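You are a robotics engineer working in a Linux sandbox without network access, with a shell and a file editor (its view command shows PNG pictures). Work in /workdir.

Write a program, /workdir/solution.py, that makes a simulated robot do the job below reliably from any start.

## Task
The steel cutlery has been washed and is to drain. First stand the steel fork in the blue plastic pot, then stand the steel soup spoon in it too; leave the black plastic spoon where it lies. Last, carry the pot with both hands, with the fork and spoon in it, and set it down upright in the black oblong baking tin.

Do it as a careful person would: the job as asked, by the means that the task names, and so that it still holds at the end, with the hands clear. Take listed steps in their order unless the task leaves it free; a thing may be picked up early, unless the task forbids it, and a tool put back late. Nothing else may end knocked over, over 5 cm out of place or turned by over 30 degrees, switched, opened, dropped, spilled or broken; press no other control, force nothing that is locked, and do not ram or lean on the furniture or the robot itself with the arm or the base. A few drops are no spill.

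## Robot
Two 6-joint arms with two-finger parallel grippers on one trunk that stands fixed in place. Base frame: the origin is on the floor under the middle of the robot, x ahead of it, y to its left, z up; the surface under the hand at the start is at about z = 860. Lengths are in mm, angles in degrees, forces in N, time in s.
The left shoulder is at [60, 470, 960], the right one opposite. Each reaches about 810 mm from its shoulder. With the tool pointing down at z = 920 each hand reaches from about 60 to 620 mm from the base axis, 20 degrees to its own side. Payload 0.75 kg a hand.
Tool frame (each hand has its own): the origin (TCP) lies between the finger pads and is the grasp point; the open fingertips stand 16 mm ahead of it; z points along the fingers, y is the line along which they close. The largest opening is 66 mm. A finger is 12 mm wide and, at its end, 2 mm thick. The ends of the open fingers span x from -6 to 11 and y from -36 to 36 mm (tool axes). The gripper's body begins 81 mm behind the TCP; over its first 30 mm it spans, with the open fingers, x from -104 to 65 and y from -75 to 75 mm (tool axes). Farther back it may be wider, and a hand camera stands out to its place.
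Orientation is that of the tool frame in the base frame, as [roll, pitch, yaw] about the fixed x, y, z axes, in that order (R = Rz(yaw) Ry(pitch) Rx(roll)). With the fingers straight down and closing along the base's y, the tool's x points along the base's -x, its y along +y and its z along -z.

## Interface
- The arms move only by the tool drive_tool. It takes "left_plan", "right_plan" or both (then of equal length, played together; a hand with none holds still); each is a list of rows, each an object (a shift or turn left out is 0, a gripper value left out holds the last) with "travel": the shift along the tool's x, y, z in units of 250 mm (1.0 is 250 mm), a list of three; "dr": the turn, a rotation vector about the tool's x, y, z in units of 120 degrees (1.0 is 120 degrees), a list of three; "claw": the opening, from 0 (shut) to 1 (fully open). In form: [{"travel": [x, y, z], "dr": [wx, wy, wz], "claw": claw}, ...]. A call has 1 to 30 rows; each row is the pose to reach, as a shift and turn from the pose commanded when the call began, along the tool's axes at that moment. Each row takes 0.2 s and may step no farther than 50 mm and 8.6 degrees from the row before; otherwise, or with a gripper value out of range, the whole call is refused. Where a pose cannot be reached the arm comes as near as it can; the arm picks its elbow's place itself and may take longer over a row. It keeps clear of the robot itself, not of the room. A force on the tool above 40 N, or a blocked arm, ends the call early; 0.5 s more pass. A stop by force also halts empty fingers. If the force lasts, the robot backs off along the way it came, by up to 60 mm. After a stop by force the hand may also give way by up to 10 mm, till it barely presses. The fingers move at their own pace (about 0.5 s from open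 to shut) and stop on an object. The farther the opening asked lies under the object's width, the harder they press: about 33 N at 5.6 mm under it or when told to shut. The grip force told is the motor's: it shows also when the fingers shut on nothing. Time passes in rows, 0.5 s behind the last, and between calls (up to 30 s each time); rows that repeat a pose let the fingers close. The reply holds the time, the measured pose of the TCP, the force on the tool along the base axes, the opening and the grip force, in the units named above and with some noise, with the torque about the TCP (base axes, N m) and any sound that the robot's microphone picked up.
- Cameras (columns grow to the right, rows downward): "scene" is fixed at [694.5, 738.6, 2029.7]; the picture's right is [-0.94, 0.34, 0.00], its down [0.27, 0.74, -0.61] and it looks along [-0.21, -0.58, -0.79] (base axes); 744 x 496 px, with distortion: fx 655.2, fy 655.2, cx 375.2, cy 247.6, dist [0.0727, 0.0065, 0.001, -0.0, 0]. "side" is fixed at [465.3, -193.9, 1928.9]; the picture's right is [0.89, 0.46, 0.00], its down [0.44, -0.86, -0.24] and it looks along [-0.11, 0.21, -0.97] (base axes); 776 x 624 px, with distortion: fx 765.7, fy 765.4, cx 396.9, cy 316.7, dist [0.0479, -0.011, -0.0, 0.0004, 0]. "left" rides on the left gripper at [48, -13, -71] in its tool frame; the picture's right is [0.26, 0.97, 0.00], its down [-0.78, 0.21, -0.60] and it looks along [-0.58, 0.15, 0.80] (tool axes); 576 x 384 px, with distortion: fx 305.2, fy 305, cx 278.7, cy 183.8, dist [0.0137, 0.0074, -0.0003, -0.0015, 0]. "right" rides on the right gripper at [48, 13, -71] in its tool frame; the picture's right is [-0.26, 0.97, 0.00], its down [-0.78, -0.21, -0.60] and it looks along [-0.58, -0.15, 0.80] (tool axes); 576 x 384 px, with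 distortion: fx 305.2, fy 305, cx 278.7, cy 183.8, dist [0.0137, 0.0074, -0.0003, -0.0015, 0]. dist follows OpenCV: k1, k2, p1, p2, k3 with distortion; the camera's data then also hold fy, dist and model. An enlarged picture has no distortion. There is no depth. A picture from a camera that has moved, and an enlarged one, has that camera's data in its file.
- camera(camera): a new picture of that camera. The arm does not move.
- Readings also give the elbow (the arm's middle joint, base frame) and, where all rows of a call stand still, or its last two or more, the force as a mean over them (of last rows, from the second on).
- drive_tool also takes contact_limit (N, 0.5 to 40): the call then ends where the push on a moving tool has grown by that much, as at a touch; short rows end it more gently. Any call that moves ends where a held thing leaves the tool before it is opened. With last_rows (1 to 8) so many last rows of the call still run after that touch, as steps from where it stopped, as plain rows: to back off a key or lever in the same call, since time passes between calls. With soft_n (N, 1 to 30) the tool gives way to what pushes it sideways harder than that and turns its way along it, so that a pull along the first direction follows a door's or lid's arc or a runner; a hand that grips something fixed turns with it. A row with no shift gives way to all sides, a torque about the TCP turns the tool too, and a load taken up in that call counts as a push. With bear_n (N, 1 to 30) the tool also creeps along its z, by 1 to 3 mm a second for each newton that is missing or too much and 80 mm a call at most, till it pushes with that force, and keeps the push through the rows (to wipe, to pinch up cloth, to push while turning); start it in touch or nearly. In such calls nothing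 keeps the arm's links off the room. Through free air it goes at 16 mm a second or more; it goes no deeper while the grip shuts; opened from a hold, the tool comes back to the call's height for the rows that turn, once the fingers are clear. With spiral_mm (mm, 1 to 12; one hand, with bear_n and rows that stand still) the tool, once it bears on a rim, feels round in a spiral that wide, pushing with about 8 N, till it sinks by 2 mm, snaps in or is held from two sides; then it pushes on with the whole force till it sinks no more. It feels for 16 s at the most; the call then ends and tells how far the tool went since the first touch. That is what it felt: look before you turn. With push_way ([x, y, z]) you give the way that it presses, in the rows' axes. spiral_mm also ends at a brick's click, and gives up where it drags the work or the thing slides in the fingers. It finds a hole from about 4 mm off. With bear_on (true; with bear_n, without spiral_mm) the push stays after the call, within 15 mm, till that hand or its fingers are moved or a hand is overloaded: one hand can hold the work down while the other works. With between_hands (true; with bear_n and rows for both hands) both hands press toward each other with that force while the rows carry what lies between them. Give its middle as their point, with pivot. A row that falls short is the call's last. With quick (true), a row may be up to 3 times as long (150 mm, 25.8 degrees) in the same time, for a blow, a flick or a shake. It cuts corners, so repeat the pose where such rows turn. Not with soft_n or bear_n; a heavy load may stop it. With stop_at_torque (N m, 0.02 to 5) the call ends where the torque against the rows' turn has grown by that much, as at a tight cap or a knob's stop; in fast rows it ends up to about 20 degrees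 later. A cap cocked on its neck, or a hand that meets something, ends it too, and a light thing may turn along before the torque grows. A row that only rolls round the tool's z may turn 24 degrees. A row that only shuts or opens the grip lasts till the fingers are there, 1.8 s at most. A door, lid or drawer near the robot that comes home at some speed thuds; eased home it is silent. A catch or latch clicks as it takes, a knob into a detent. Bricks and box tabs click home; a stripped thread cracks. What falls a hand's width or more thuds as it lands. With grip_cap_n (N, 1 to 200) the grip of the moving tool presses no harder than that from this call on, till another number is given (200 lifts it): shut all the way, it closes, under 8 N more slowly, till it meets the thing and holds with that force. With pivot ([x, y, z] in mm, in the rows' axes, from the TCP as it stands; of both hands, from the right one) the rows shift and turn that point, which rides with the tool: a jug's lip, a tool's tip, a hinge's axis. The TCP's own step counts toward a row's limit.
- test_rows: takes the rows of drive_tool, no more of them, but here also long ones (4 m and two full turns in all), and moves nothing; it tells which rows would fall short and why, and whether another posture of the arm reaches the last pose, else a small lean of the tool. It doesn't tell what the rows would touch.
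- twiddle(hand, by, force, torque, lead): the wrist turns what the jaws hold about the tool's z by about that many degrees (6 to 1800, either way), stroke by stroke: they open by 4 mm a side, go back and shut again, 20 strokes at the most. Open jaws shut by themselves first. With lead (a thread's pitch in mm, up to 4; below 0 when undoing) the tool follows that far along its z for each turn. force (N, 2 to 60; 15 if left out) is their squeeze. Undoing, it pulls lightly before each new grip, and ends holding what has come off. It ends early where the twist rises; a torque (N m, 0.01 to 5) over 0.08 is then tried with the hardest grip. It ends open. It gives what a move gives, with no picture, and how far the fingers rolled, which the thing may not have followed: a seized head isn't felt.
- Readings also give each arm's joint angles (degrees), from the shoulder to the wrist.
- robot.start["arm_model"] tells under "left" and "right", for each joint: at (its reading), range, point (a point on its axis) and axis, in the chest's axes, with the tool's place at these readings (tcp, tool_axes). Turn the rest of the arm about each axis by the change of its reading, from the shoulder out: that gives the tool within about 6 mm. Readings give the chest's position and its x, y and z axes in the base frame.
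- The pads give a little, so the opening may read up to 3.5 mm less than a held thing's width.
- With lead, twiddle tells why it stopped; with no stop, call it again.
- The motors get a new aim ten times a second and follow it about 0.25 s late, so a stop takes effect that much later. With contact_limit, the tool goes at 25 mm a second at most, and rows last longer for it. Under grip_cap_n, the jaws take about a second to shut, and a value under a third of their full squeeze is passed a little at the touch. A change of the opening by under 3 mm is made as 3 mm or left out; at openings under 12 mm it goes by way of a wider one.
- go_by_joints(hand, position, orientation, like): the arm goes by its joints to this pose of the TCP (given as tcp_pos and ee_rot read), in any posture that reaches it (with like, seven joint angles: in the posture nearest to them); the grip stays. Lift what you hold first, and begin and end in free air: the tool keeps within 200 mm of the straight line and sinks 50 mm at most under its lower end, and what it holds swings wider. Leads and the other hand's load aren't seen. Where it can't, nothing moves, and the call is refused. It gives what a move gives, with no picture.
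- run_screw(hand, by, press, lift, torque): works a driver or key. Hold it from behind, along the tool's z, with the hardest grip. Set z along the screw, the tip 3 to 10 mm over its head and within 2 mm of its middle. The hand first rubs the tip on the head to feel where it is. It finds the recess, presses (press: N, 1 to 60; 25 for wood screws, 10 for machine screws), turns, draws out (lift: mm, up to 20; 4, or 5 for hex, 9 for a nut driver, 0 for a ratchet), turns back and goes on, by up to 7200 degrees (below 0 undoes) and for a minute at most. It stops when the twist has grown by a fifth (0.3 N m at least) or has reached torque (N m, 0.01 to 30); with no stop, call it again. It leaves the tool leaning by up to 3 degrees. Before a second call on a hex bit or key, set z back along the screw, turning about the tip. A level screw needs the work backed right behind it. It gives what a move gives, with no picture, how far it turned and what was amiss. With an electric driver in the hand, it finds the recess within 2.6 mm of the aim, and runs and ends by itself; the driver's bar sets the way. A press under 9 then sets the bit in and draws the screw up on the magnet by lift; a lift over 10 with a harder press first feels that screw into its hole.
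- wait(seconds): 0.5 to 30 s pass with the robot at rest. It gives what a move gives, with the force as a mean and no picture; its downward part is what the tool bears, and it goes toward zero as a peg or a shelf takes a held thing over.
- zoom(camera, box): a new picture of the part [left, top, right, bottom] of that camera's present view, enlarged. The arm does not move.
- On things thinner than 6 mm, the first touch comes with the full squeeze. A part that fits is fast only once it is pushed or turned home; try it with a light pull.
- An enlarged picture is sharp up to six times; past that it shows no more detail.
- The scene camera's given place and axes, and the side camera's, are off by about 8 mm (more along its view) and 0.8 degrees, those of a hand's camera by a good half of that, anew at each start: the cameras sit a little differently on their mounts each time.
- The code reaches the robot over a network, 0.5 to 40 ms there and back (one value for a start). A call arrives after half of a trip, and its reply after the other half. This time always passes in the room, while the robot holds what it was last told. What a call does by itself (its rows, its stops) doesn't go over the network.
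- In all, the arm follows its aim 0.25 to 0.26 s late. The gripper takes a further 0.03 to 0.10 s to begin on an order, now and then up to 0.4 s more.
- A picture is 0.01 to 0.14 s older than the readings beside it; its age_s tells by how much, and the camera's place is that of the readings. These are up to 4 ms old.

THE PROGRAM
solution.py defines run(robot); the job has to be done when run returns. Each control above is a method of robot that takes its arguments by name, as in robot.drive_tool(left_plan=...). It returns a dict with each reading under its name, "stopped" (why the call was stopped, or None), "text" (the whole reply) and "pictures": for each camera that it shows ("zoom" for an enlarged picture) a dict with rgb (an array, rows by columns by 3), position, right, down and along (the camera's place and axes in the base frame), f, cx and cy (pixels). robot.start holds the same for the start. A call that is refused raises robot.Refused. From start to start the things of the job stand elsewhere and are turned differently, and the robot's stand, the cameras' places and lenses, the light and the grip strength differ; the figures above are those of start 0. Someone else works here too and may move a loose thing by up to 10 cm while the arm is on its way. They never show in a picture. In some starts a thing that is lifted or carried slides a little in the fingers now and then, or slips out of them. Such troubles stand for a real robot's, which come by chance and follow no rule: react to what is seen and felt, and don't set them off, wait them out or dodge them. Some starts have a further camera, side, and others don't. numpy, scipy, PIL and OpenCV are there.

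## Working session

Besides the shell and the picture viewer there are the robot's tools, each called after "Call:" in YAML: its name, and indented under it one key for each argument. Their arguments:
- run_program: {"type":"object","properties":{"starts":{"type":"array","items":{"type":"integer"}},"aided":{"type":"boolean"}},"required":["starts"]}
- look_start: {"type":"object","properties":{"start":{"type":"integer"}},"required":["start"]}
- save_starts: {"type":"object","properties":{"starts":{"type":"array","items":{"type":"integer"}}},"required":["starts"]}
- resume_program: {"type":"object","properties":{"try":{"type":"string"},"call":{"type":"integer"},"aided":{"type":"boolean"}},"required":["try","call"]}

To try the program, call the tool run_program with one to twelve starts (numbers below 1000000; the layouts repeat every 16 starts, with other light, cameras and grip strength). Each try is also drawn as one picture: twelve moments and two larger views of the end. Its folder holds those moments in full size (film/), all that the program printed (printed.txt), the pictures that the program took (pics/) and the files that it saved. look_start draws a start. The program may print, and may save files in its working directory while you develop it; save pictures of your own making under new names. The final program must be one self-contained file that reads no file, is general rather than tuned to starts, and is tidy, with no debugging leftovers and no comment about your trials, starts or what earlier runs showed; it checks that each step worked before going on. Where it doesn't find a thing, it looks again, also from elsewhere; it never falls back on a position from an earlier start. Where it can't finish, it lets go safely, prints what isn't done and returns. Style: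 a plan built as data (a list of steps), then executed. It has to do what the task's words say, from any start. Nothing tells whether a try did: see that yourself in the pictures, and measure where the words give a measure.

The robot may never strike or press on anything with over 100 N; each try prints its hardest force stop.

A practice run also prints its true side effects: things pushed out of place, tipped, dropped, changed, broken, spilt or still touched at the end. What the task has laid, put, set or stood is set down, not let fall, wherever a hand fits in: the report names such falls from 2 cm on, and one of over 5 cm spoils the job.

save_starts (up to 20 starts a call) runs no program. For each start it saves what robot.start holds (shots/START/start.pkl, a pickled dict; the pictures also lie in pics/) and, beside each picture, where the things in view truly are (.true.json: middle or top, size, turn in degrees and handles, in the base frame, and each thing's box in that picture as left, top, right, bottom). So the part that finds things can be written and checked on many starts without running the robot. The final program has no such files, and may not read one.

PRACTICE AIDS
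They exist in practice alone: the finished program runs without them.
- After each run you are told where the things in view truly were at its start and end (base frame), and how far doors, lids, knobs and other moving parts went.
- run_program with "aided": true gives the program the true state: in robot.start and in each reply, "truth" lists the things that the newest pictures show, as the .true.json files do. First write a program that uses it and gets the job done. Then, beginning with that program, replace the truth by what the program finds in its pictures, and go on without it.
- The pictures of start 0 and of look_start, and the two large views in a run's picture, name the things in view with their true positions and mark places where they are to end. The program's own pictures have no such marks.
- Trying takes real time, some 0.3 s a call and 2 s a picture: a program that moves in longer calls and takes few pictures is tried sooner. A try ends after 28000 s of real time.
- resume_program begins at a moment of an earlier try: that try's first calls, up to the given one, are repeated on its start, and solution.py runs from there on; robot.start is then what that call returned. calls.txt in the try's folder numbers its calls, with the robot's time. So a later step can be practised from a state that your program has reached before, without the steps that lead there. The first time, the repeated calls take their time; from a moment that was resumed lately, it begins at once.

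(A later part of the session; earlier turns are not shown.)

```bash
cd /workdir && sed -n 1,480p src/d_job.py
```

```text
# ---------------------------------------------------------------- looking round

PARK = (120.0, 330.0, 1075.0)                  # the left hand's place; the right one's mirrors it
WAIT = (310.0, 340.0, 1130.0)                  # with a piece of cutlery in it
LOOKOUTS = ((190.0, 200.0, 0.0), (190.0, 30.0, 0.0), (340.0, 120.0, 0.0), (200.0, 300.0, 35.0))   # x, y, heading
LOOKOUT_Z = 1150.0
CLEAR_Z = 1060.0


class Job:
    """What the robot knows of the state of its work."""

    def __init__(self, robot):
        self.rig = Rig(robot)
        self.room = Room()
        self.held = None           # the piece of cutlery in a hand
        self.carry = None          # the pot between both hands
        self.hindered = None       # a place on the counter that the pot keeps the hands or the cameras from
        self.squeeze = SQUEEZE
        self.pot_let_go = False    # over the tin
        self.pot_in_tin = False    # as seen afterwards
        self.vain_grasps = []      # those tried since a piece was last picked up
        self.vain_headings = []    # those tried toward the pot since a hand last got to it

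    def free_arms(self):
        return [arm for arm in self.rig.arms.values() if not self.carry and not self.load_of(arm)]

    def load_of(self, arm):
        return [self.held.points()] if self.held and self.held.arm is arm else []

    def rivals_of(self, kind):
        """The other pieces that may still lie on the counter."""
        return [other for other in OUTLINES if other != kind and other not in self.room.standing]


def mirrored_pose(arm, x, y, z, heading, pitch=0.0):
    return Pose(np.array([x, -arm.side * y, z]), pointing(-arm.side * heading, pitch))


def park(job, arm):
    """Take a hand out of the fixed cameras' way; with a load, it stays over the counter."""
    goal = mirrored_pose(arm, *(WAIT if job.load_of(arm) else PARK), -67.0)
    if norm(arm.forward(arm.aim).at - goal.at) > 15.0:
        job.rig.rise(arm, goal.at[2] - 15.0)
        job.rig.travel(arm, goal, job.room, job.load_of(arm))
        job.rig.anchor(arm)


def viewpoints(job):
    """Views of the counter, one after another: the fixed cameras', then the free hands' from high up."""
    rig = job.rig
    rig.wide = {camera: rig.look(camera) for camera in rig.fixed_cameras}
    yield from rig.wide.items()
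    for arm in job.free_arms():
        for x, y, heading in LOOKOUTS:
            rig.travel(arm, mirrored_pose(arm, x, y, LOOKOUT_Z, heading, 10.0), job.room, claw=1.0)
            yield arm.hand, rig.look(arm.hand)
        park(job, arm)


def sight(job, camera, view, kinds):
    """Where one view shows the pot, the tin and these pieces of cutlery."""
    pot = find_pot(view, 0.75 if camera in HANDS else 0.55)
    hidden = [pot.place(POT_BODY)] if pot else []
    seen = {"pot": pot, "tin": find_tin(view.without(hidden, 2))}
    for kind in kinds:
        for guess in piece_places(view.without(hidden, 2), kind, PIECE_AREA):
            surround = guess.place(box_points((-35, 225), (-40, 40), (0, 0), pitch=300))
            close = (camera in job.rig.wide and job.rig.look_closely(camera, surround)) or view
            piece = recognise(close.without(hidden, 4), kind, guess, job.rivals_of(kind))
            if piece:
                seen[kind] = grounded(view, piece, PIECE_TOP)
                break
    return {name: pose for name, pose in seen.items() if pose}


def survey(job, needed, sought=(), glanced=()):
    """Look from one viewpoint after another till the things needed and sought are found; those glanced for
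    are only looked for meanwhile.  What is seen of the pot and the tin goes into job.room."""
    for arm in job.rig.arms.values():
        park(job, arm)
    found = {}
    for camera, view in viewpoints(job):
        kinds = [kind for kind in (*needed, *sought, *glanced) if kind in OUTLINES and kind not in found]
        seen = sight(job, camera, view, kinds)
        shift = found["pot"].at - seen["pot"].at if "pot" in found and "pot" in seen else np.zeros(3)
        found = {name: pose.shifted(shift) for name, pose in seen.items()} | found
        job.room.pot, job.room.tin = found.get("pot", job.room.pot), found.get("tin", job.room.tin)
        if all(name in found for name in (*needed, *sought)):
            break
    for arm in job.rig.arms.values():
        park(job, arm)
    missing = [name for name in needed if name not in found]
    if missing:
        raise Setback("cannot find the " + " or the ".join(missing))
    return found


def check_pot_has_stayed(job):
    """Raise a Setback if a fixed camera shows blue near the pot where the survey had none."""
    for camera, before in job.rig.wide.items():
        near = before.silhouette(job.room.pot.place(POT_BODY * [3.6, 3.6, 1.0])) > 0
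        known = cv2.dilate(is_blue(before.rgb).astype(np.uint8), np.ones((9, 9), np.uint8)) > 0
        fresh = is_blue(job.rig.look(camera).rgb) & near & ~known
        if fresh.sum() > 0.08 * before.silhouette(job.room.pot.place(POT_BODY)).sum():
            raise Setback("the pot has been moved")


def penalty(value, wanted, scale):
    """A cost that grows quickly as a value falls short of what is wanted."""
    return (np.maximum(wanted - value, 0.0) / scale) ** 2


def cramp(arm, poses):
    """A cost for coming near the joints' limits; infinite beyond them."""
    leeway = arm.leeway(poses)
    return penalty(leeway, 12.0, 7.0) if leeway > 3.0 else np.inf


def overreach(stretch):
    """A cost for a long reach, where the joints' friction reads as a large force."""
    return np.where(stretch < 590.0, penalty(520.0, stretch, 26.0), np.inf)


def strain(arm, poses):
    return cramp(arm, poses) + overreach(max(arm.stretch(pose) for pose in poses))


def cheapest(options):
    """Of pairs of a cost and a choice, the one that costs least; the choice is None if none can be done."""
    cost, choice = min(options, key=lambda option: option[0], default=(np.inf, None))
    return cost, choice if np.isfinite(cost) else None


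def swept(poses, points):
    """Where points on the tool pass on the straight ways from pose to pose."""
    return np.vstack([begin.toward(end, share).place(points) for begin, end in zip(poses, poses[1:])
                      for share in (0.25, 0.5, 0.75, 1.0)])


# ---------------------------------------------------------------- picking up the cutlery

PICK_GAP = 36.0
TOUCH_GAP = 27.0
HANDLE_GAPS = (2.0, 19.0)                      # what the opening reads with a handle between the fingers
PINCHES = (28, 35, 42, 49, 56, 80, 100, 118)   # from the end of the handle; the pot's depth allows up to 60
DETOUR = 16.0                                  # the cost of laying a piece down elsewhere first
FINGER_END = np.array([3.1, 0.0, FINGERTIP])


@dataclass
class Grasp:
    """A pinch across a lying handle, with the piece's head in the hand camera's view."""
    arm: Arm
    along: float         # from the end of the handle
    pitch: float
    skew: float = 0.0    # for where the wrist cannot turn all the way; the pads then turn the piece
    slant: float = 1.0   # 1 to come from behind the handle, which shows its end better; 0 to come straight down

    def in_hand(self, piece, height=0.0):
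        return replace(self, skew=0.0).tool(piece, height).inverse().then(piece)

    def tool(self, piece, height=0.0, back=0.0):
        axes = pointing(piece.heading + self.skew, self.pitch)
        corner = 5.3 * abs(np.sin(np.radians(self.pitch)))
        end = piece.place([self.along, 0, 0]) - level(piece.heading) * back + UP * (height + corner - PIECE_TOP)
        return Pose(end - axes @ FINGER_END, axes)

    def lookout(self, piece, height, pitch, slant):
        """A pose from which the whole piece is seen, swung toward the shoulder where the arm is too short."""
        back = slant * (30.0 + height * (0.3 + np.tan(np.radians(pitch))))
        tool = replace(self, pitch=pitch).tool(piece, height, back)
        point = piece.place([self.along, 0, 0])
        hinge = level(heading_of(self.arm.shoulder - point) + 90.0)
        poses = [Pose(point, turn(*hinge * angle)).then(tool.shifted(-point)) for angle in range(0, 31, 5)]
        return next((pose for pose in poses if self.arm.stretch(pose) < 530.0), poses[-1])

    def approach(self, piece):
        """The poses of the three looks on the way down, and that of the pinch."""
        return [self.lookout(piece, 150.0, 0.0, 1.0), self.lookout(piece, 45.0, min(self.pitch, 10.0), self.slant),
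                self.tool(piece, 18.0), self.tool(piece)]

    def arc(self, piece):
        """Poses that come down round a piece's tip to just over the pinch, drawing the tip along a little."""
        radius, angles = PIECE_LENGTH - self.along, np.radians(range(75, -1, -15))
        arc = [self.tool(piece, 20.0 + radius * np.sin(angle), 1.2 * radius * (np.cos(angle) - 1)) for angle in angles]
        return [arc[0].shifted(70.0 * UP), *arc]


@dataclass
class Held:
    kind: str
    arm: Arm
    in_hand: Pose
    swung: bool = False  # so far that its place in the fingers is not known

    @property
    def pinch(self):
        return self.in_hand.inverse().place(FINGER_END) * [1, 0, 0]

    def moved(self, swing, slide=0.0):
        """Its place in the hand, square between the pads, if its head sinks by this angle and it slides on so far."""
        x, _, z = self.in_hand.axes[:, 0]
        axes = about("y", np.degrees(np.arctan2(-z, x)) + swing)
        return Pose(self.in_hand.place(self.pinch) * [1, 0, 1] + axes @ ([slide, 0, 0] - self.pinch), axes)

    def points(self):
        points = box_points((0, PIECE_LENGTH), (-15, 15), (0, 0), pitch=20)
        return np.vstack([self.moved(swing).place(points) for swing in ((0, 35, 70, 105) if self.swung else (0,))])


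def choose_grasp(arms, piece, room, vain, clutter=np.zeros((0, 2))):
    """The grasp that keeps best clear of other things and is unlike vain ones.  Unless there is none such,
    it lets the hand go on into the pot.  None if there is no room for any."""
    options, hand, margin = [], hand_points(PICK_GAP), min(6.0 + 4.0 * len(vain), 22.0)
    for arm, along, pitch, skew, slant in product(arms, PINCHES, range(-30, 41, 10), (0, -11, 11), (1, 0)):
        grasp = Grasp(arm, along, pitch, skew, slant)
        beside = outside(np.abs(clutter[:, 0] - along) - 7.0, np.abs(clutter[:, 1]) - PICK_GAP / 2 - 5.0)
        cost = abs(along - 42) / 20 + abs(pitch - 10) / 15 + penalty(pitch, 0, 8) + abs(skew) / 4 + (1 - slant) / 2
        cost += sum((other.arm is arm) * 15 / (15 + abs(other.pitch - pitch)) for other in vain)
        options.append((cost + penalty(beside.min(initial=99.0), 7.0, 7.0) + DETOUR * (along > 60), grasp))
    least, best = np.inf, None
    for cost, grasp in sorted(options, key=lambda option: option[0]):
        if cost >= least:
            break
        poses = grasp.approach(piece)
        cost += strain(grasp.arm, poses)
        if cost < least:
            clearance = room.clearance(swept(poses, hand)).min()
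            cost += penalty(clearance, 24.0, 7.5) if clearance > margin else np.inf
        if cost < least and grasp.along <= 60:
            holds = (replace(grasp, pitch=grasp.pitch + error).in_hand(piece) for error in (-6.0, 6.0))
            cost += np.mean([min(choose_stance(grasp.arm, hold, room)[0], DETOUR) for hold in holds])
        least, best = cheapest([(least, best), (cost, grasp)])
    return best


def lying(piece, along):
    """A fitted piece laid level about the place where it is to be gripped."""
    return Pose(piece.place([along, 0, 0]), turn(0, 0, piece.heading)).then(Pose(np.array([-along, 0.0, 0.0])))


def upright_about(pot, height):
    """A fitted pot stood upright about the point of its axis at this height."""
    return Pose(pot.place([0, 0, height]) - UP * height)


def is_about_at(piece, expected):
    return norm(middle_of(piece) - middle_of(expected)) < 60.0 and abs(wrapped(piece.heading - expected.heading)) < 15.0


def hindrance(job, place, complaint):
    """The Setback of not getting at a place; if the pot stands near it, the pot is to be set aside."""
    if norm((place - job.room.pot.at)[:2]) < 200.0:
        job.hindered = place
    return Setback(complaint)


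def look_from_above(job, kind, grasp, expected):
    """A piece, the room and the clutter round its handle, as a hand's own camera shows them from high above.
    Each new try looks from another height, so that a glare on the counter lies elsewhere."""
    higher = 20.0 * ((len(job.vain_grasps) - 1) % 3)
    job.rig.travel(grasp.arm, grasp.approach(expected)[0].shifted(higher * UP), job.room, claw=1.0)
    view = job.rig.look(grasp.arm.hand)
    pot = pot_near(view, job.room.pot)
    view = view.without([pot.place(POT_BODY)] if pot else [], 3)
    places = piece_places(view, kind, area_round(middle_of(expected), 170.0))
    pieces = (recognise(view, kind, guess, job.rivals_of(kind), lead=0.0) for guess in places)
    piece = next((piece for piece in pieces if piece and is_about_at(piece, expected)), None)
    if not piece:
        raise Setback(f"the {kind} is not where it was seen")
    piece = lying(piece, grasp.along)
    room = job.room.moved(piece.then(expected.inverse()))
    if pot:
        room.pot = Pose(np.append(upright_about(pot, POT_HEIGHT).at[:2], room.pot.at[2]))
    return piece, room, clutter_beside(view, piece)


def home_in(job, kind):
    """Bring a hand just over a piece's handle, looking again at each height."""
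    rig, vain = job.rig, list(job.vain_grasps)
    piece = survey(job, ("pot",), sought=[kind]).get(kind)
    if not piece:
        raise hindrance(job, job.room.pot.at, f"cannot find the {kind}")
    handle = piece.place([45.0, 0.0, 0.0])
    grasp = choose_grasp(rig.arms.values(), piece, job.room, vain)
    if grasp:
        job.vain_grasps.append(grasp)
        piece, room, clutter = look_from_above(job, kind, grasp, piece)
        grasp = choose_grasp([grasp.arm], piece, room, vain, clutter)
    if not grasp:
        raise hindrance(job, handle, "no hand can get at the handle")
    arm = grasp.arm
    for stage, spread in ((1, (15, 15, 8, 2, 3, 5)), (2, (2, 8, 2, 2, 3, 3))):
        check_pot_has_stayed(job)
        rig.settle({arm: grasp.approach(piece)[stage]}, claw=PICK_GAP / FULL_GAP)
        view = rig.look(arm.hand)
        fits = [fit_piece(view, kind, piece.then(Pose(np.array([x, y, 0.0]))), spread)
                for x, y in product((0.0, -spread[0], spread[0]), (0.0, -10.0, 10.0))]
        piece = best_of(fits, seen=0.4, support=0.68)
        if not piece:
            raise Setback(f"the {kind} is no longer under the hand")
        piece = lying(piece, grasp.along)
    return grasp, piece


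def pick_up(job, kind):
    rig = job.rig
    grasp, piece = home_in(job, kind)
    arm = grasp.arm
    missing = arm.forward(arm.aim).at - arm.pose.at
    rig.move({arm: grasp.tool(piece, 8.0).shifted(missing)}, step=5.0, claw=TOUCH_GAP / FULL_GAP)
    if rig.lower_to_touch([arm], 30.0):
        rig.hover(arm, 0.6)
        job.held = Held(kind, arm, grasp.in_hand(piece))
    else:                                              # the handle juts out over the counter's edge
        rig.settle({arm: grasp.tool(piece, -6.0)}, step=5.0, within=1.0)
        job.held = Held(kind, arm, grasp.in_hand(piece, -3.5))
    rig.grip([arm], 0.0)
    check_grip(job)
    job.vain_grasps.clear()
    rig.move({arm: arm.forward(arm.aim).shifted(70.0 * UP)}, step=12.0)
    check_grip(job)


def check_grip(job):
    """Raise a Setback if the fingers have shut on nothing.  A piece lost over the pot may stand in it."""
    held, arm = job.held, job.held.arm
    if arm.gap > HANDLE_GAPS[1]:
        job.rig.grip([arm], 0.0)
    if arm.gap < HANDLE_GAPS[0]:
        job.held = None
        head = arm.pose.then(held.in_hand).place([PIECE_LENGTH, 0, 0])
        if norm((head - job.room.pot.at)[:2]) < 2.0 * POT_RADIUS and arm.pose.at[2] > COUNTER_Z + POT_HEIGHT:
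            job.rig.rise(arm, LOOKOUT_Z, step=12.0)
            note_standing(job, held.kind, heading_of(arm.pose.axes[:, 2]), doubtful=True)
        raise Setback(f"the {held.kind} is not in the hand")


def choose_rest(job):
    """The way down to the barest place on the counter that the hand with the piece reaches with ease."""
    held = job.held
    places = [on_counter(x, y, heading, PIECE_TOP).shifted(-level(heading) * PIECE_LENGTH / 2)
              for x, y, heading in product(range(280, 491, 30), range(-300, 301, 30), range(-120, 121, 20))]
    lines = [place.place(box_points((0, PIECE_LENGTH + 15.0), (0, 0), (0, 0), pitch=8)) for place in places]
    costs = penalty(Overhead(job.rig.wide["scene"], WORK_AREA, 0.0, 2.0).room_at(lines).min(1), 60.0, 11.0)
    grasp, body = Grasp(held.arm, held.pinch[0], 40.0), np.vstack([hand_points(PICK_GAP), held.points()])
    least, best = np.inf, None
    for cost, place in sorted(zip(costs, places), key=lambda option: option[0]):
        if cost >= least:
            break
        poses = grasp.arc(place)
        cost += strain(held.arm, poses)
        if cost < least:
            cost += penalty(job.room.clearance(np.vstack([pose.place(body) for pose in poses])).min(), 50.0, 12.0)
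        least, best = cheapest([(least, best), (cost, poses)])
    if not best:
        raise Setback(f"there is no place for the {held.kind}")
    return best


def lay_down(job):
    """Lay the piece that is held on the counter.  Coming down in an arc folds it back if it has swung."""
    rig, held, arm = job.rig, job.held, job.held.arm
    survey(job, ("pot",))
    check_grip(job)
    above, *arc = choose_rest(job)
    rig.travel(arm, above, job.room, [held.points()])
    for pose in arc:
        rig.move({arm: pose}, step=12.0, hold=0)
    rig.lower_to_touch([arm], 45.0)
    rig.grip([arm], PICK_GAP / FULL_GAP)
    job.held = None


# ---------------------------------------------------------------- standing the cutlery in the pot

FRONT_X = 280.0                                # a piece is held beyond this, so as to be over the counter
SEATS = ((16.0, 0.0), (20.0, -24.0))           # for the first and second piece: the best lean, and its tip's place


@dataclass
class Stance:
    """How a piece is put into the pot: head first, leaning toward a heading, away from the hand."""
    heading: float
    lean: float
    seat: float          # of its tip on the pot's floor, toward the heading

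    def poses(self, in_hand, pot):
        """Tool poses with the piece's tip over the pot's mouth, within it, and on its floor."""
        axes = turn(0, 0, self.heading + 180.0) @ turn(0, 90.0 - self.lean, 0)
        places = ((-2.0, POT_HEIGHT + 22.0), (0.25 * self.seat - 2.0, POT_HEIGHT - 25.0), (self.seat, POT_FLOOR))
        tips = [pot.at + level(self.heading) * ahead + UP * height for ahead, height in places]
        return [Pose(tip - axes[:, 0] * PIECE_LENGTH, axes).then(in_hand.inverse()) for tip in tips]


def choose_stance(arm, in_hand, room, vain=()):
    """The best stance and its cost.  The handles are to lean one way, clear of the hands."""
    wished, (lean, seat) = next(iter(room.standing.values()), 0.0), SEATS[len(room.standing)]
    options, points = [], hand_points(PICK_GAP)
    for heading, more in product(range(-90, 91, 15), (0, -6, 5)):
        stance = Stance(heading, lean + more, seat)
        poses = stance.poses(in_hand, room.pot)
        cost = abs(wrapped(heading - wished)) / 25 + abs(more) / 3 + vain.count(heading) + strain(arm, poses)
        if np.isfinite(cost):
            hand = poses[-1].place(points)
            clearance = min(replace(room, standing={}).clearance(hand).min(), hand[:, 2].min() - COUNTER_Z)
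            options.append((cost + penalty(clearance, 16.0, 5.0) if clearance > 4.0 else np.inf, stance))
    return cheapest(options)


def find_load(view, held):
    """The held piece's place in the hand; None if it has swung too far from the last known one to be sure of."""
    known = held.arm.pose.then(held.in_hand)
    fits = [fit_outline(view, held.arm.pose.then(held.moved(swing, slide)), piece_border(held.kind), any_edge,
                        (6, 0.5, 1, 2, 4, 0.8), (4, 2.5, 1.5), held.pinch)
            for swing, slide in product(range(-7, 43, 7), (0, -10, 10))]
    fit = max((fit for fit in fits if fit.good(0.18, 0.58)), default=None,
              key=lambda fit: fit.support + 0.15 * fit.contrast - norm(middle_of(fit.pose) - middle_of(known)) / 220)
    if fit and known.inverse().then(fit.pose).tilt < 19.0:
        return held.arm.pose.inverse().then(fit.pose)
    return None


def look_at_load(job):
    """A view from the hand that holds a piece, from which the piece's place in the fingers is renewed."""
    held, arm = job.held, job.held.arm
    check_grip(job)
    view = job.rig.look(arm.hand)
    in_hand = find_load(view, held)
    if not in_hand:
        held.swung = True
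        raise Setback(f"the {held.kind} has swung in the fingers")
    held.in_hand = in_hand
    return view.without([arm.pose.then(held.in_hand).place(part) for part in PIECE_PARTS[held.kind]], 4)


def pot_lookout(job, view, mouth, heading):
    """A pose near the one over the pot's mouth from which the camera sees the pot past the fingers."""
    arm = job.held.arm
    body = np.vstack([job.held.points(), hand_points(arm.gap)])
    marks = job.room.pot.place(np.vstack([ring(POT_RADIUS + 28.0, POT_HEIGHT, 48), POT_BODY[::4]]))
    options = []
    for dip, back, aside, up in product(range(0, 76, 15), range(0, 151, 50), range(-120, 121, 30), (25, 60)):
        shift = level(heading + 90.0) * aside - level(heading) * back + UP * up
        pose = Pose(mouth.at + shift, mouth.axes @ turn(0, -dip, 0))
        seen = sample(view.clear, view.project(arm.pose.then(pose.inverse()).place(marks))[None]).mean()
        if seen > 0.25:
            cost = norm(shift) / 800 + dip / 400 + strain(arm, [pose, pose.toward(mouth, 0.5), mouth]) / 20
            cost += penalty(middle_of(pose.then(job.held.in_hand))[0], FRONT_X, 90.0)
            options.append((cost - min(seen, 0.7), pose))
    for cost, pose in sorted(options, key=lambda option: option[0]):
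        clearances = (job.room.clearance(points).min() for points in
                      (pose.place(body), swept([pose, pose.toward(mouth, 0.7)], body)))
        if np.isfinite(cost) and all(gap > least for gap, least in zip(clearances, (25.0, 12.0))):
            return pose
    return mouth.shifted(40.0 * UP - 30.0 * level(heading))


def check_pot_is_at(job, view, pot):
    """Raise a Setback, with the hand drawn up and the pot found anew, unless the view shows the pot there."""
    if pot is None or pot_mismatch(view, pot) > 0.3:
        job.rig.rise(job.held.arm, LOOKOUT_Z + 20.0, step=12.0)
        survey(job, ("pot",))
        raise Setback("the pot is not under the hand")


def note_standing(job, kind, heading, doubtful=False):
    """Count a piece that has left the hand at the pot as standing in it, unless it is seen lying.
    Where there is doubt, or no new handle shows over the rim, it is sought from every viewpoint."""
    job.room.standing[kind], before = heading, job.rig.wide
    found = survey(job, ("pot",), glanced=[kind])
    shows = any(new_over_rim(before[camera], view, job.room.pot) > 220.0 for camera, view in job.rig.wide.items())
    if kind in found or ((doubtful or not shows) and kind in survey(job, ("pot",), sought=[kind])):
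        del job.room.standing[kind]
        raise Setback(f"the {kind} lies beside the pot")
```

```bash
cd /workdir && sed -n 481,960p src/d_job.py
```

```text
def stand_in_pot(job, kind):
    rig, held, arm = job.rig, job.held, job.held.arm
    rig.grip([arm], 0.0)
    check_grip(job)
    head_z = arm.pose.then(held.in_hand).place([PIECE_LENGTH, 0, 0])[2]
    rig.rise(arm, max(CLEAR_Z, arm.pose.at[2] + COUNTER_Z + POT_HEIGHT + 30.0 - head_z))
    view = None if held.swung else look_at_load(job)
    stance = choose_stance(arm, held.in_hand, job.room, job.vain_headings)[1]
    if held.swung or not stance:
        lay_down(job)
        raise Setback(f"this grip on the {kind} will not do")
    mouth, heading = stance.poses(held.in_hand, job.room.pot)[0], stance.heading
    job.vain_headings.append(heading)
    rig.travel(arm, pot_lookout(job, view, mouth, heading), job.room, [held.points()])
    view = look_at_load(job)
    pot = pot_near(view, job.room.pot)
    check_pot_is_at(job, view, pot)
    pot = upright_about(pot, POT_HEIGHT)
    for stage, step in ((0, 20.0), (1, 10.0)):
        for _ in range(3):
            rig.settle({arm: stance.poses(held.in_hand, pot)[stage]}, step=step, within=4.0)
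            view = look_at_load(job)
            pot = pot_by_rim(view, pot)
            check_pot_is_at(job, view, pot)
            tip = arm.pose.then(held.in_hand).place([PIECE_LENGTH, 0, 0])
            if norm((tip - pot.at)[:2]) < 20.0:
                break
    missing = arm.forward(arm.aim).at - arm.pose.at
    rig.move({arm: stance.poses(held.in_hand, pot)[2].shifted(missing + 12.0 * UP)}, step=10.0)
    check_grip(job)
    rig.lower_to_touch([arm], 42.0)
    check_pot_is_at(job, look_at_load(job), pot)
    rig.grip([arm], PICK_GAP / FULL_GAP)
    job.held, job.room.standing[kind], job.vain_headings = None, heading, []
    rig.move({arm: arm.forward(arm.aim).shifted(45.0 * UP - 40.0 * level(heading))}, step=12.0, claw=1.0)
    rig.move({arm: arm.forward(arm.aim).shifted(70.0 * UP)})
    note_standing(job, kind, heading)


# ---------------------------------------------------------------- carrying the pot

GRIP_HEIGHT = 82.0         # where the wall still tapers, and the hand's camera clears the tin's rim
GRIP_PITCH = 77.0          # nearly level, because steeper fingertips creep up the wall
GRIP_REACH = 33.5          # how far from the pot's axis a hand's open fingertips meet its wall
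FORWARD_BIAS = 3.0         # so that the near fingertips touch first; between the far ones alone the pot would swing
SQUEEZE = 9.5              # ample for the pot's weight; much more would make it see-saw between the soft arms
HARDEST_SQUEEZE = 13.5
LIFT = TIN_HEIGHT + 20.0
SLIDE_LIMIT = 12.0
STAND_OFF = 70.0
SPOT_RANGE = np.array([82.0, 54.0])            # how far from the tin's middle the pot may be set down
WALL_MARGIN = 58.0         # the least distance from the pot's axis to the tin's outer edge


def cradle(pot, heading, back=0.0):
    """The tool pose in which both open fingertips touch the pot's wall, or stand so far back from it."""
    axes = pointing(heading, GRIP_PITCH)
    return pot.then(Pose(UP * GRIP_HEIGHT - level(heading) * (GRIP_REACH + back) - axes @ FINGER_END, axes))


@dataclass
class Carry:
    """The pot pressed between the fingertips of the two hands."""
    headings: dict       # from where each hand presses, in the pot's axes
    aims: dict           # the tool poses aimed at, in the pot's axes
    stood: dict          # the standing pot as each hand's camera showed it
    tins: dict           # each fixed camera's view of the tin, and where that showed it
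    origin: Pose         # where the pot was taken, by the fixed cameras
    pot: Pose            # where it is meant to be, by the fixed cameras
    offset: np.ndarray   # from a place by the fixed cameras to the same place by the arms' readings
    force: float
    slid: float = 0.0    # how far the pot has slid down between the fingers
    above: float = 0.0   # how far it was last seen above where it is meant to be
    lean: np.ndarray = field(default_factory=lambda: np.zeros(3))      # how far its axis was last seen off plumb
    lifted: bool = False

    @property
    def across(self):
        """The way from the left hand to the right one."""
        left, right = self.headings.values()
        return self.pot.axes @ level(heading_of(level(left) - level(right)))

    @property
    def height(self):
        return self.pot.at[2] - COUNTER_Z

    def goals(self):
        return {arm: self.pot.shifted(self.offset).then(aim) for arm, aim in self.aims.items()}

    def misses(self):
        return np.array([arm.pose.at - goal.at for arm, goal in self.goals().items()])

    def trim(self, arm, shift):
        self.aims[arm] = self.aims[arm].shifted(np.clip(shift, -7.0, 7.0) @ self.pot.axes)

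    def squeeze(self):
        for arm in self.headings:
            arm.push = -arm.side * self.force * self.across

    def note_slide(self, depth):
        """The pot hangs so much lower between the hands than it did: press harder."""
        self.slid += depth
        self.pot = self.pot.shifted(-depth * UP)
        self.aims = {arm: aim.shifted(depth * UP) for arm, aim in self.aims.items()}
        self.force = min(self.force + 2.0, HARDEST_SQUEEZE)

    def relax(self, share):
        """Let the aims follow the hands where the pot holds them apart, so that only the squeeze bears on it."""
        left, right = self.misses()
        for arm in self.headings:
            self.trim(arm, share / 2 * arm.side * (right - left) * [1, 1, 0])


def spots_in(tin):
    """Places in the tin with their costs: the nearer to its middle, the better."""
    grid = np.array(list(product(np.linspace(-1, 1, 9), np.linspace(-1, 1, 7))))
    return tin.place(np.pad(grid * SPOT_RANGE, ((0, 0), (0, 1)))) * [1, 1, 0] + UP * COUNTER_Z, norm(grid) ** 2


def spots_aside(job):
    """Places on the counter with their costs: the barer and the farther from the hindered place, the better."""
    places = box_points((290, 430), (-180, 180), (COUNTER_Z, COUNTER_Z), pitch=20)
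    rooms = [Overhead(view, WORK_AREA, 0.0, 2.0).room_at([places])[0] for view in job.rig.wide.values()]
    room, distance = np.max(rooms, 0), norm((places - job.hindered)[:, :2])
    costs = penalty(room, 110.0, 18.0) + penalty(distance, 210.0, 35.0) + (places[:, 1] / 150.0) ** 2
    return places, np.where(room > POT_RADIUS + 12.0, costs, np.inf)


def choose_spot(headings, pot, spots):
    """The cost and pose of the best of these spots that both arms reach with ease.
    The pot may be turned on the way, which lets the farther arm reach straighter."""
    places, own_costs = spots
    begin, options = on_counter(*pot.at[:2], pot.heading), []
    for twist in (-30.0, -15.0, 0.0, 15.0, 30.0):
        costs = own_costs + abs(twist) / 40
        for arm, heading in headings.items():
            tool = cradle(Pose(LIFT * UP), heading + twist)
            costs += overreach(arm.stretch(Pose(tool.at + places, tool.axes)))
        spot = Pose(places[costs.argmin()], turn(0, 0, twist))
        way = [begin.toward(spot, share).shifted(LIFT * UP) for share in np.linspace(0, 1, 6)] + [spot]
        cramps = (cramp(arm, [cradle(pose, heading) for pose in way] + [cradle(spot, heading, 40.0)])
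                  for arm, heading in headings.items())
        options.append((costs.min() + sum(cramps), spot))
    return cheapest(options)


def choose_headings(rig, pot, spots, vain):
    """From where each hand is to come at the pot: as nearly opposite as the arms' reach allows."""
    options = []
    for left, right in product(range(-110, -39, 10), range(40, 111, 10)):
        headings = dict(zip(rig.arms.values(), (left, right)))
        cost = ((180 - right + left) / 36) ** 2 if 130 <= right - left <= 180 else np.inf
        for arm, heading in headings.items():
            back = cradle(pot, heading, STAND_OFF)
            cost += strain(arm, [back.shifted(110.0 * UP), back.shifted(55.0 * UP), back, cradle(pot, heading)])
            cost += vain.count(heading) / 3
        if np.isfinite(cost):
            options.append((cost + choose_spot(headings, pot, spots)[0], headings))
    headings = cheapest(options)[1]
    if not headings:
        raise Setback("the two hands cannot reach both the pot and its goal")
    return headings


def pot_in_cradle(rig, arm, back=0.0, slid=0.0):
    """The pot as a hand's camera shows it at the fingertips, or so far before them; or None.
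    A ridge round its wall can pass for its rim, but such a fit leaves out much of the blue."""
    view, expected = rig.look(arm.hand), arm.pose.then(cradle(Pose(np.zeros(3)), 0.0, back).inverse())
    fits = [fit_ridged_pot(view, expected.shifted(UP * (z - slid)), (5, 5, 8, 8, 8, 0.01), (12, 8, 5, 3, 2, 1.5),
                           (0, 0, GRIP_HEIGHT)) for z in (3.0, -7.0, -17.0)]
    blues = blueness(view, [fit.pose for fit in fits])
    return best_of(compress(fits, blues >= blues.max() - 0.15 * abs(blues.max())), seen=0.25, support=0.5)


def take_pot(job, _):
    rig = job.rig
    survey(job, ("pot", "tin"))
    spots = spots_in(job.room.tin) if job.hindered is None else spots_aside(job)
    headings = choose_headings(rig, job.room.pot, spots, job.vain_headings)
    job.vain_headings += headings.values()
    pots = dict.fromkeys(headings, job.room.pot)
    for arm, heading in headings.items():
        rig.travel(arm, cradle(pots[arm], heading, STAND_OFF).shifted(110.0 * UP), job.room, claw=1.0)
    for back in (STAND_OFF, 30.0):
        check_pot_has_stayed(job)
        rig.settle({arm: cradle(pots[arm], heading, back) for arm, heading in headings.items()})
        for arm in headings:
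            pot = pot_from_side(rig.look(arm.hand), pots[arm])
            if not pot:
                raise Setback(f"the pot is not before the {arm.hand} hand")
            pots[arm] = upright_about(pot, GRIP_HEIGHT)
    rig.settle({arm: cradle(pots[arm], heading, 10.0) for arm, heading in headings.items()}, step=8.0)
    stood = {arm: pot_in_cradle(rig, arm, 10.0) for arm in headings}
    if not all(stood.values()):
        back_away(rig, headings)
        raise Setback("the pot is not between the hands")
    views = {camera: view.without([job.room.pot.place(POT_BODY)], 4) for camera, view in rig.wide.items()}
    tins = {camera: (view, tin) for camera, view in views.items() if (tin := find_tin(view))}
    origin, middle = on_counter(*job.room.pot.at[:2]), np.mean([pot.at for pot in pots.values()], 0)
    ahead = level(np.mean(list(headings.values()))) * FORWARD_BIAS - middle
    aims = {arm: arm.forward(arm.aim).shifted(level(heading) * 8.0 + ahead) for arm, heading in headings.items()}
    job.carry = carry = Carry(headings, aims, stood, tins, origin, origin, middle - origin.at, job.squeeze)
    job.vain_headings.clear()
    rig.move(carry.goals(), step=3.0)
    for _ in range(3):
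        carry.relax(0.8)
        press_in_place(job)


def press_in_place(job):
    carry = job.carry
    carry.squeeze()
    for arm, goal in carry.goals().items():
        arm.aim = arm.line(goal, 10.0)[-1]             # not as a move, so that the friction stays taken up
    job.rig.move(carry.goals(), hold=2)


def back_away(rig, arms):
    for arm in arms:
        arm.aim, arm.push = arm.joints, np.zeros(3)
    for back, up in ((16.0, 0.0), (30.0, 20.0)):
        rig.move({arm: arm.forward(arm.aim).shifted(up * UP - back * level(heading_of(arm.pose.axes[:, 2])))
                  for arm in arms}, step=8.0, hold=0)


def let_go_of_pot(job):
    carry, job.carry = job.carry, None
    job.pot_let_go, job.hindered, job.squeeze = is_within(carry.pot, job.room.tin, 0.0), None, carry.force
    job.room.pot = on_counter(*carry.pot.at[:2])
    job.room.standing = {kind: heading + carry.pot.heading for kind, heading in job.room.standing.items()}
    back_away(job.rig, carry.headings)


def steady_pot(job):
    """Look at the pot from both hands, and trim their aims so that it hangs upright where it is meant to."""
    carry = job.carry
    pots = {arm: pot for arm in carry.headings if (pot := pot_in_cradle(job.rig, arm, slid=carry.slid))}
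    if not pots:
        left, right = carry.misses()
        if (left - right) @ carry.across < 7.0:
            return
        let_go_of_pot(job)
        raise Setback("the pot is no longer between the hands")
    carry.relax(0.6)
    tips = [pot.inverse().then(arm.pose).place(FINGER_END) for arm, pot in pots.items()]
    leans = [pot.axes[:, 2] - carry.pot.axes @ carry.stood[arm].axes[:, 2] for arm, pot in pots.items()]
    moves = [pot.place(UP * GRIP_HEIGHT) - carry.stood[arm].place(UP * GRIP_HEIGHT) for arm, pot in pots.items()]
    slide = np.mean(tips, 0)[2] - GRIP_HEIGHT - carry.slid
    if slide > 6.0:
        carry.note_slide(slide)
        press_in_place(job)
    miss = carry.origin.at + np.mean(moves, 0) - carry.pot.at
    carry.lean, carry.above = np.mean(leans, 0) * [1, 1, 0], miss[2]
    for arm in carry.headings:
        carry.trim(arm, 0.45 * arm.side * GRIP_REACH * (carry.lean @ carry.across) * UP - 0.5 * miss)


def shift_pot(job, pose, step):
    """One short move with the pot, and a look.  A stop ends the squeeze, so that is taken up again at once."""
    carry = job.carry
    carry.pot = pose
    carry.squeeze()
    try:
        job.rig.move(carry.goals(), step=step, hold=0)
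    except Setback:
        carry.pot = pose.shifted(carry.misses().mean(0))
        carry.relax(1.0)
        press_in_place(job)
        raise
    finally:
        steady_pot(job)


def move_pot(job, goal, stride, heedful=False):
    """Carry the pot straight to a pose.  If heedful, stop should it slide; if it has slid far and is still
    clear of the tin's wall, set it down there to take it anew."""
    carry, begin = job.carry, job.carry.pot
    count = int(max(norm(goal.at - begin.at) / stride, abs(goal.heading - begin.heading) / 6.0)) + 1
    for share in np.linspace(0, 1, count + 1)[1:]:
        slid = carry.slid
        shift_pot(job, begin.toward(goal, share), stride / 4)
        if heedful and carry.slid > slid:
            clear = Room(tin=job.room.tin).clearance(raised(carry.pot, 0.0).place(POT_BODY)).min() > 12.0
            if clear and carry.slid > SLIDE_LIMIT:
                set_pot_down(job)
            raise Setback("it has slid between the fingers")


def raised(pot, height):
    return on_counter(*pot.at[:2], pot.heading, height)


def check_tin_has_stayed(job):
    """Raise a Setback, with its new place noted, if a fixed camera shows the tin elsewhere past the arms.
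    It has stayed if what is not hidden of its outline fits as well as the same part did before."""
    carry = job.carry
    for camera, (earlier, before) in carry.tins.items():
        view = job.rig.look(camera).without([carry.pot.place(POT_BODY)], 6)
        then, now = (fit_tin(each, before, (8, 4, 3)) for each in (earlier.masked_like(view), view))
        if now.good(0.25, max(then.support - 0.12, 0.45)) and norm(now.pose.at - then.pose.at) < 8.0:
            return
        tin = find_tin(view)
        if tin:
            twist = wrapped(2 * (tin.heading - before.heading)) / 2
            if norm(tin.at - before.at) < 12.0 and abs(twist) < 6.0:
                return
            job.room.tin = Pose(job.room.tin.at + tin.at - before.at, turn(0, 0, job.room.tin.heading + twist))
            carry.tins = {camera: (view, tin)}
            raise Setback("the tin has been moved")


def set_pot_down(job):
    """Lower the pot till it is seen not to follow any more, and let go.  A leaning pot lands on the edge
    of its foot first, and is righted by going on down."""
    carry = job.carry
    if carry.height > 20.0:
        move_pot(job, raised(carry.pot, 20.0), 12.0)
    while carry.height > -12.0:
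        shift_pot(job, raised(carry.pot, carry.height - 4.0), 2.0)
        if carry.height < 8.0 and carry.above > 5.0 + POT_PROFILE[0][1] * norm(carry.lean):
            break
    let_go_of_pot(job)


def put_pot_back(job):
    move_pot(job, raised(job.carry.pot, LIFT), 12.0)
    move_pot(job, raised(job.carry.origin, LIFT), 28.0)
    set_pot_down(job)


def take_up_friction(job):
    """Raise each hand's aim till the hand begins to follow, so that neither runs ahead and tips the pot."""
    carry = job.carry
    late = {arm: arm.pose.at[2] + 1.5 for arm in carry.headings}
    for _ in range(8):
        late = {arm: height for arm, height in late.items() if arm.pose.at[2] < height}
        if not late:
            break
        for arm in late:
            carry.trim(arm, 2.5 * UP)
        carry.squeeze()
        job.rig.move(carry.goals(), hold=0)


def lift_pot(job, _):
    carry = job.carry
    if carry.height < 1.0:
        take_up_friction(job)
    while carry.height < LIFT - 1.0:
        move_pot(job, raised(carry.pot, min(1.3 * carry.height + 7.0, LIFT)), 18.0, heedful=True)
    carry.lifted = True


def set_pot_aside(job, _):
    carry = job.carry
    spot = choose_spot(carry.headings, carry.pot, spots_aside(job))[1]
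    lift_pot(job, _)
    move_pot(job, raised(spot or carry.origin, LIFT), 28.0, heedful=True)
    set_pot_down(job)
    job.vain_grasps.clear()


def is_within(pot, tin, margin):
    return bool(np.all(np.abs(tin.inverse().place(pot.at)[:2]) < TIN_HALF - margin))


def sight_carried_pot(job):
    """Take the pot to be where the fixed cameras show it against the tin, as far as the hands leave it in view."""
    carry, misses = job.carry, []
    for camera, (_, tin) in carry.tins.items():
        view, expected = job.rig.look(camera), carry.pot.shifted(tin.at - job.room.tin.at)
        pot = bluest_near(view, expected, 0.03)
        if blueness(view, [pot])[0] > 0.2 * view.silhouette(pot.place(POT_BODY)).sum():
            misses.append(pot.at - expected.at)
    miss = np.mean(misses or [np.zeros(3)], 0)
    carry.pot, carry.origin, carry.offset = carry.pot.shifted(miss), carry.origin.shifted(miss), carry.offset - miss


def bring_over_tin(job):
    carry = job.carry
    spot = choose_spot(carry.headings, carry.pot, spots_in(job.room.tin))[1]
    if not spot:
        put_pot_back(job)
        raise Setback("the tin is out of reach with this hold on the pot")
    if carry.height < LIFT - 5.0:
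        move_pot(job, raised(carry.pot, LIFT), 14.0, heedful=True)
    move_pot(job, raised(spot, LIFT), 28.0, heedful=True)
    check_tin_has_stayed(job)
    sight_carried_pot(job)


def carry_pot(job, _):
    """Carry the pot till it is seen to hang clear of the tin's wall, and lower it."""
    carry = job.carry
    for _ in range(3):
        if not is_within(carry.pot, job.room.tin, WALL_MARGIN):
            bring_over_tin(job)
    if not is_within(carry.pot, job.room.tin, WALL_MARGIN):
        raise Setback("it hangs over the tin's wall")
    for height in (TIN_HEIGHT + 5.0, 20.0):
        if carry.height > height + 1.0:
            move_pot(job, raised(carry.pot, height), 12.0)
        check_tin_has_stayed(job)
    set_pot_down(job)


def look_over(job, _):
    """A pot that is neither where it was let go nor plainly upright is not counted as standing."""
    let_go = job.room.pot
    found = survey(job, ("pot", "tin"), glanced=OUTLINES)
    if norm(found["pot"].at - let_go.at) > 45.0 and not any(find_pot(view, 0.75) for view in job.rig.wide.values()):
        job.room.pot = let_go
        raise Setback("it may have fallen over")
    job.room.standing = {kind: heading for kind, heading in job.room.standing.items() if kind not in found}
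    job.pot_in_tin = job.pot_let_go = is_within(found["pot"], found["tin"], 30.0)
    if not job.pot_in_tin:
        raise Setback("it stands elsewhere")


# ---------------------------------------------------------------- the plan

def is_taken_up(job, kind):
    return kind in job.room.standing or bool(job.held and job.held.kind == kind)


@dataclass(frozen=True)
class Step:
    says: str
    act: Callable
    thing: str
    done: Callable
    tries: int = 14


PLAN = [
    Step("take the pot, which is in the way", take_pot, "pot", lambda job, _: job.hindered is None or job.carry, 8),
    Step("set the pot aside", set_pot_aside, "pot", lambda job, _: job.hindered is None, tries=6),
    Step("pick up the fork", pick_up, "fork", is_taken_up),
    Step("stand the fork in the pot", stand_in_pot, "fork", lambda job, kind: kind in job.room.standing),
    Step("pick up the spoon", pick_up, "spoon", is_taken_up),
    Step("stand the spoon in the pot", stand_in_pot, "spoon", lambda job, kind: kind in job.room.standing),
    Step("take the pot in both hands", take_pot, "pot", lambda job, _: job.pot_let_go or job.carry),
    Step("lift the pot", lift_pot, "pot", lambda job, _: job.pot_let_go or (job.carry and job.carry.lifted)),
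    Step("set the pot down in the tin", carry_pot, "pot", lambda job, _: job.pot_let_go),
    Step("see the pot stand in the tin", look_over, "pot", lambda job, _: job.pot_in_tin, tries=6),
]


def steps_left(job):
    return [step for step in PLAN if not step.done(job, step.thing)]


def attempt(job, says, act, *arguments):
    """A refusal, or a picture that nothing can be fitted to, is a setback like any other."""
    try:
        act(job, *arguments)
    except (Setback, job.rig.robot.Refused, ValueError, cv2.error) as setback:
        print(f"Could not {says}: {setback}.")
        job.rig.fixed_cameras.reverse()


def run(robot):
    """Always go on with the first step whose result does not hold, so that what was lost is done again."""
    job, tries = Job(robot), Counter()
    while steps_left(job):
        step = steps_left(job)[0]
        tries[step] += 1
        if tries[step] > step.tries:
            break
        attempt(job, step.says, step.act, step.thing)
    undone = "; ".join(step.says for step in steps_left(job))
    if job.held:
        attempt(job, f"lay the {job.held.kind} down", lay_down)
    for says, act in (("put the pot back", put_pot_back), ("set the pot down", set_pot_down)):
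        if job.carry:
            attempt(job, says, act)
    for arm in job.free_arms():
        attempt(job, f"take the {arm.hand} hand away", park, arm)
    print(f"Not done: {undone}." if undone else "The pot stands in the tin with the fork and the spoon in it.")
```

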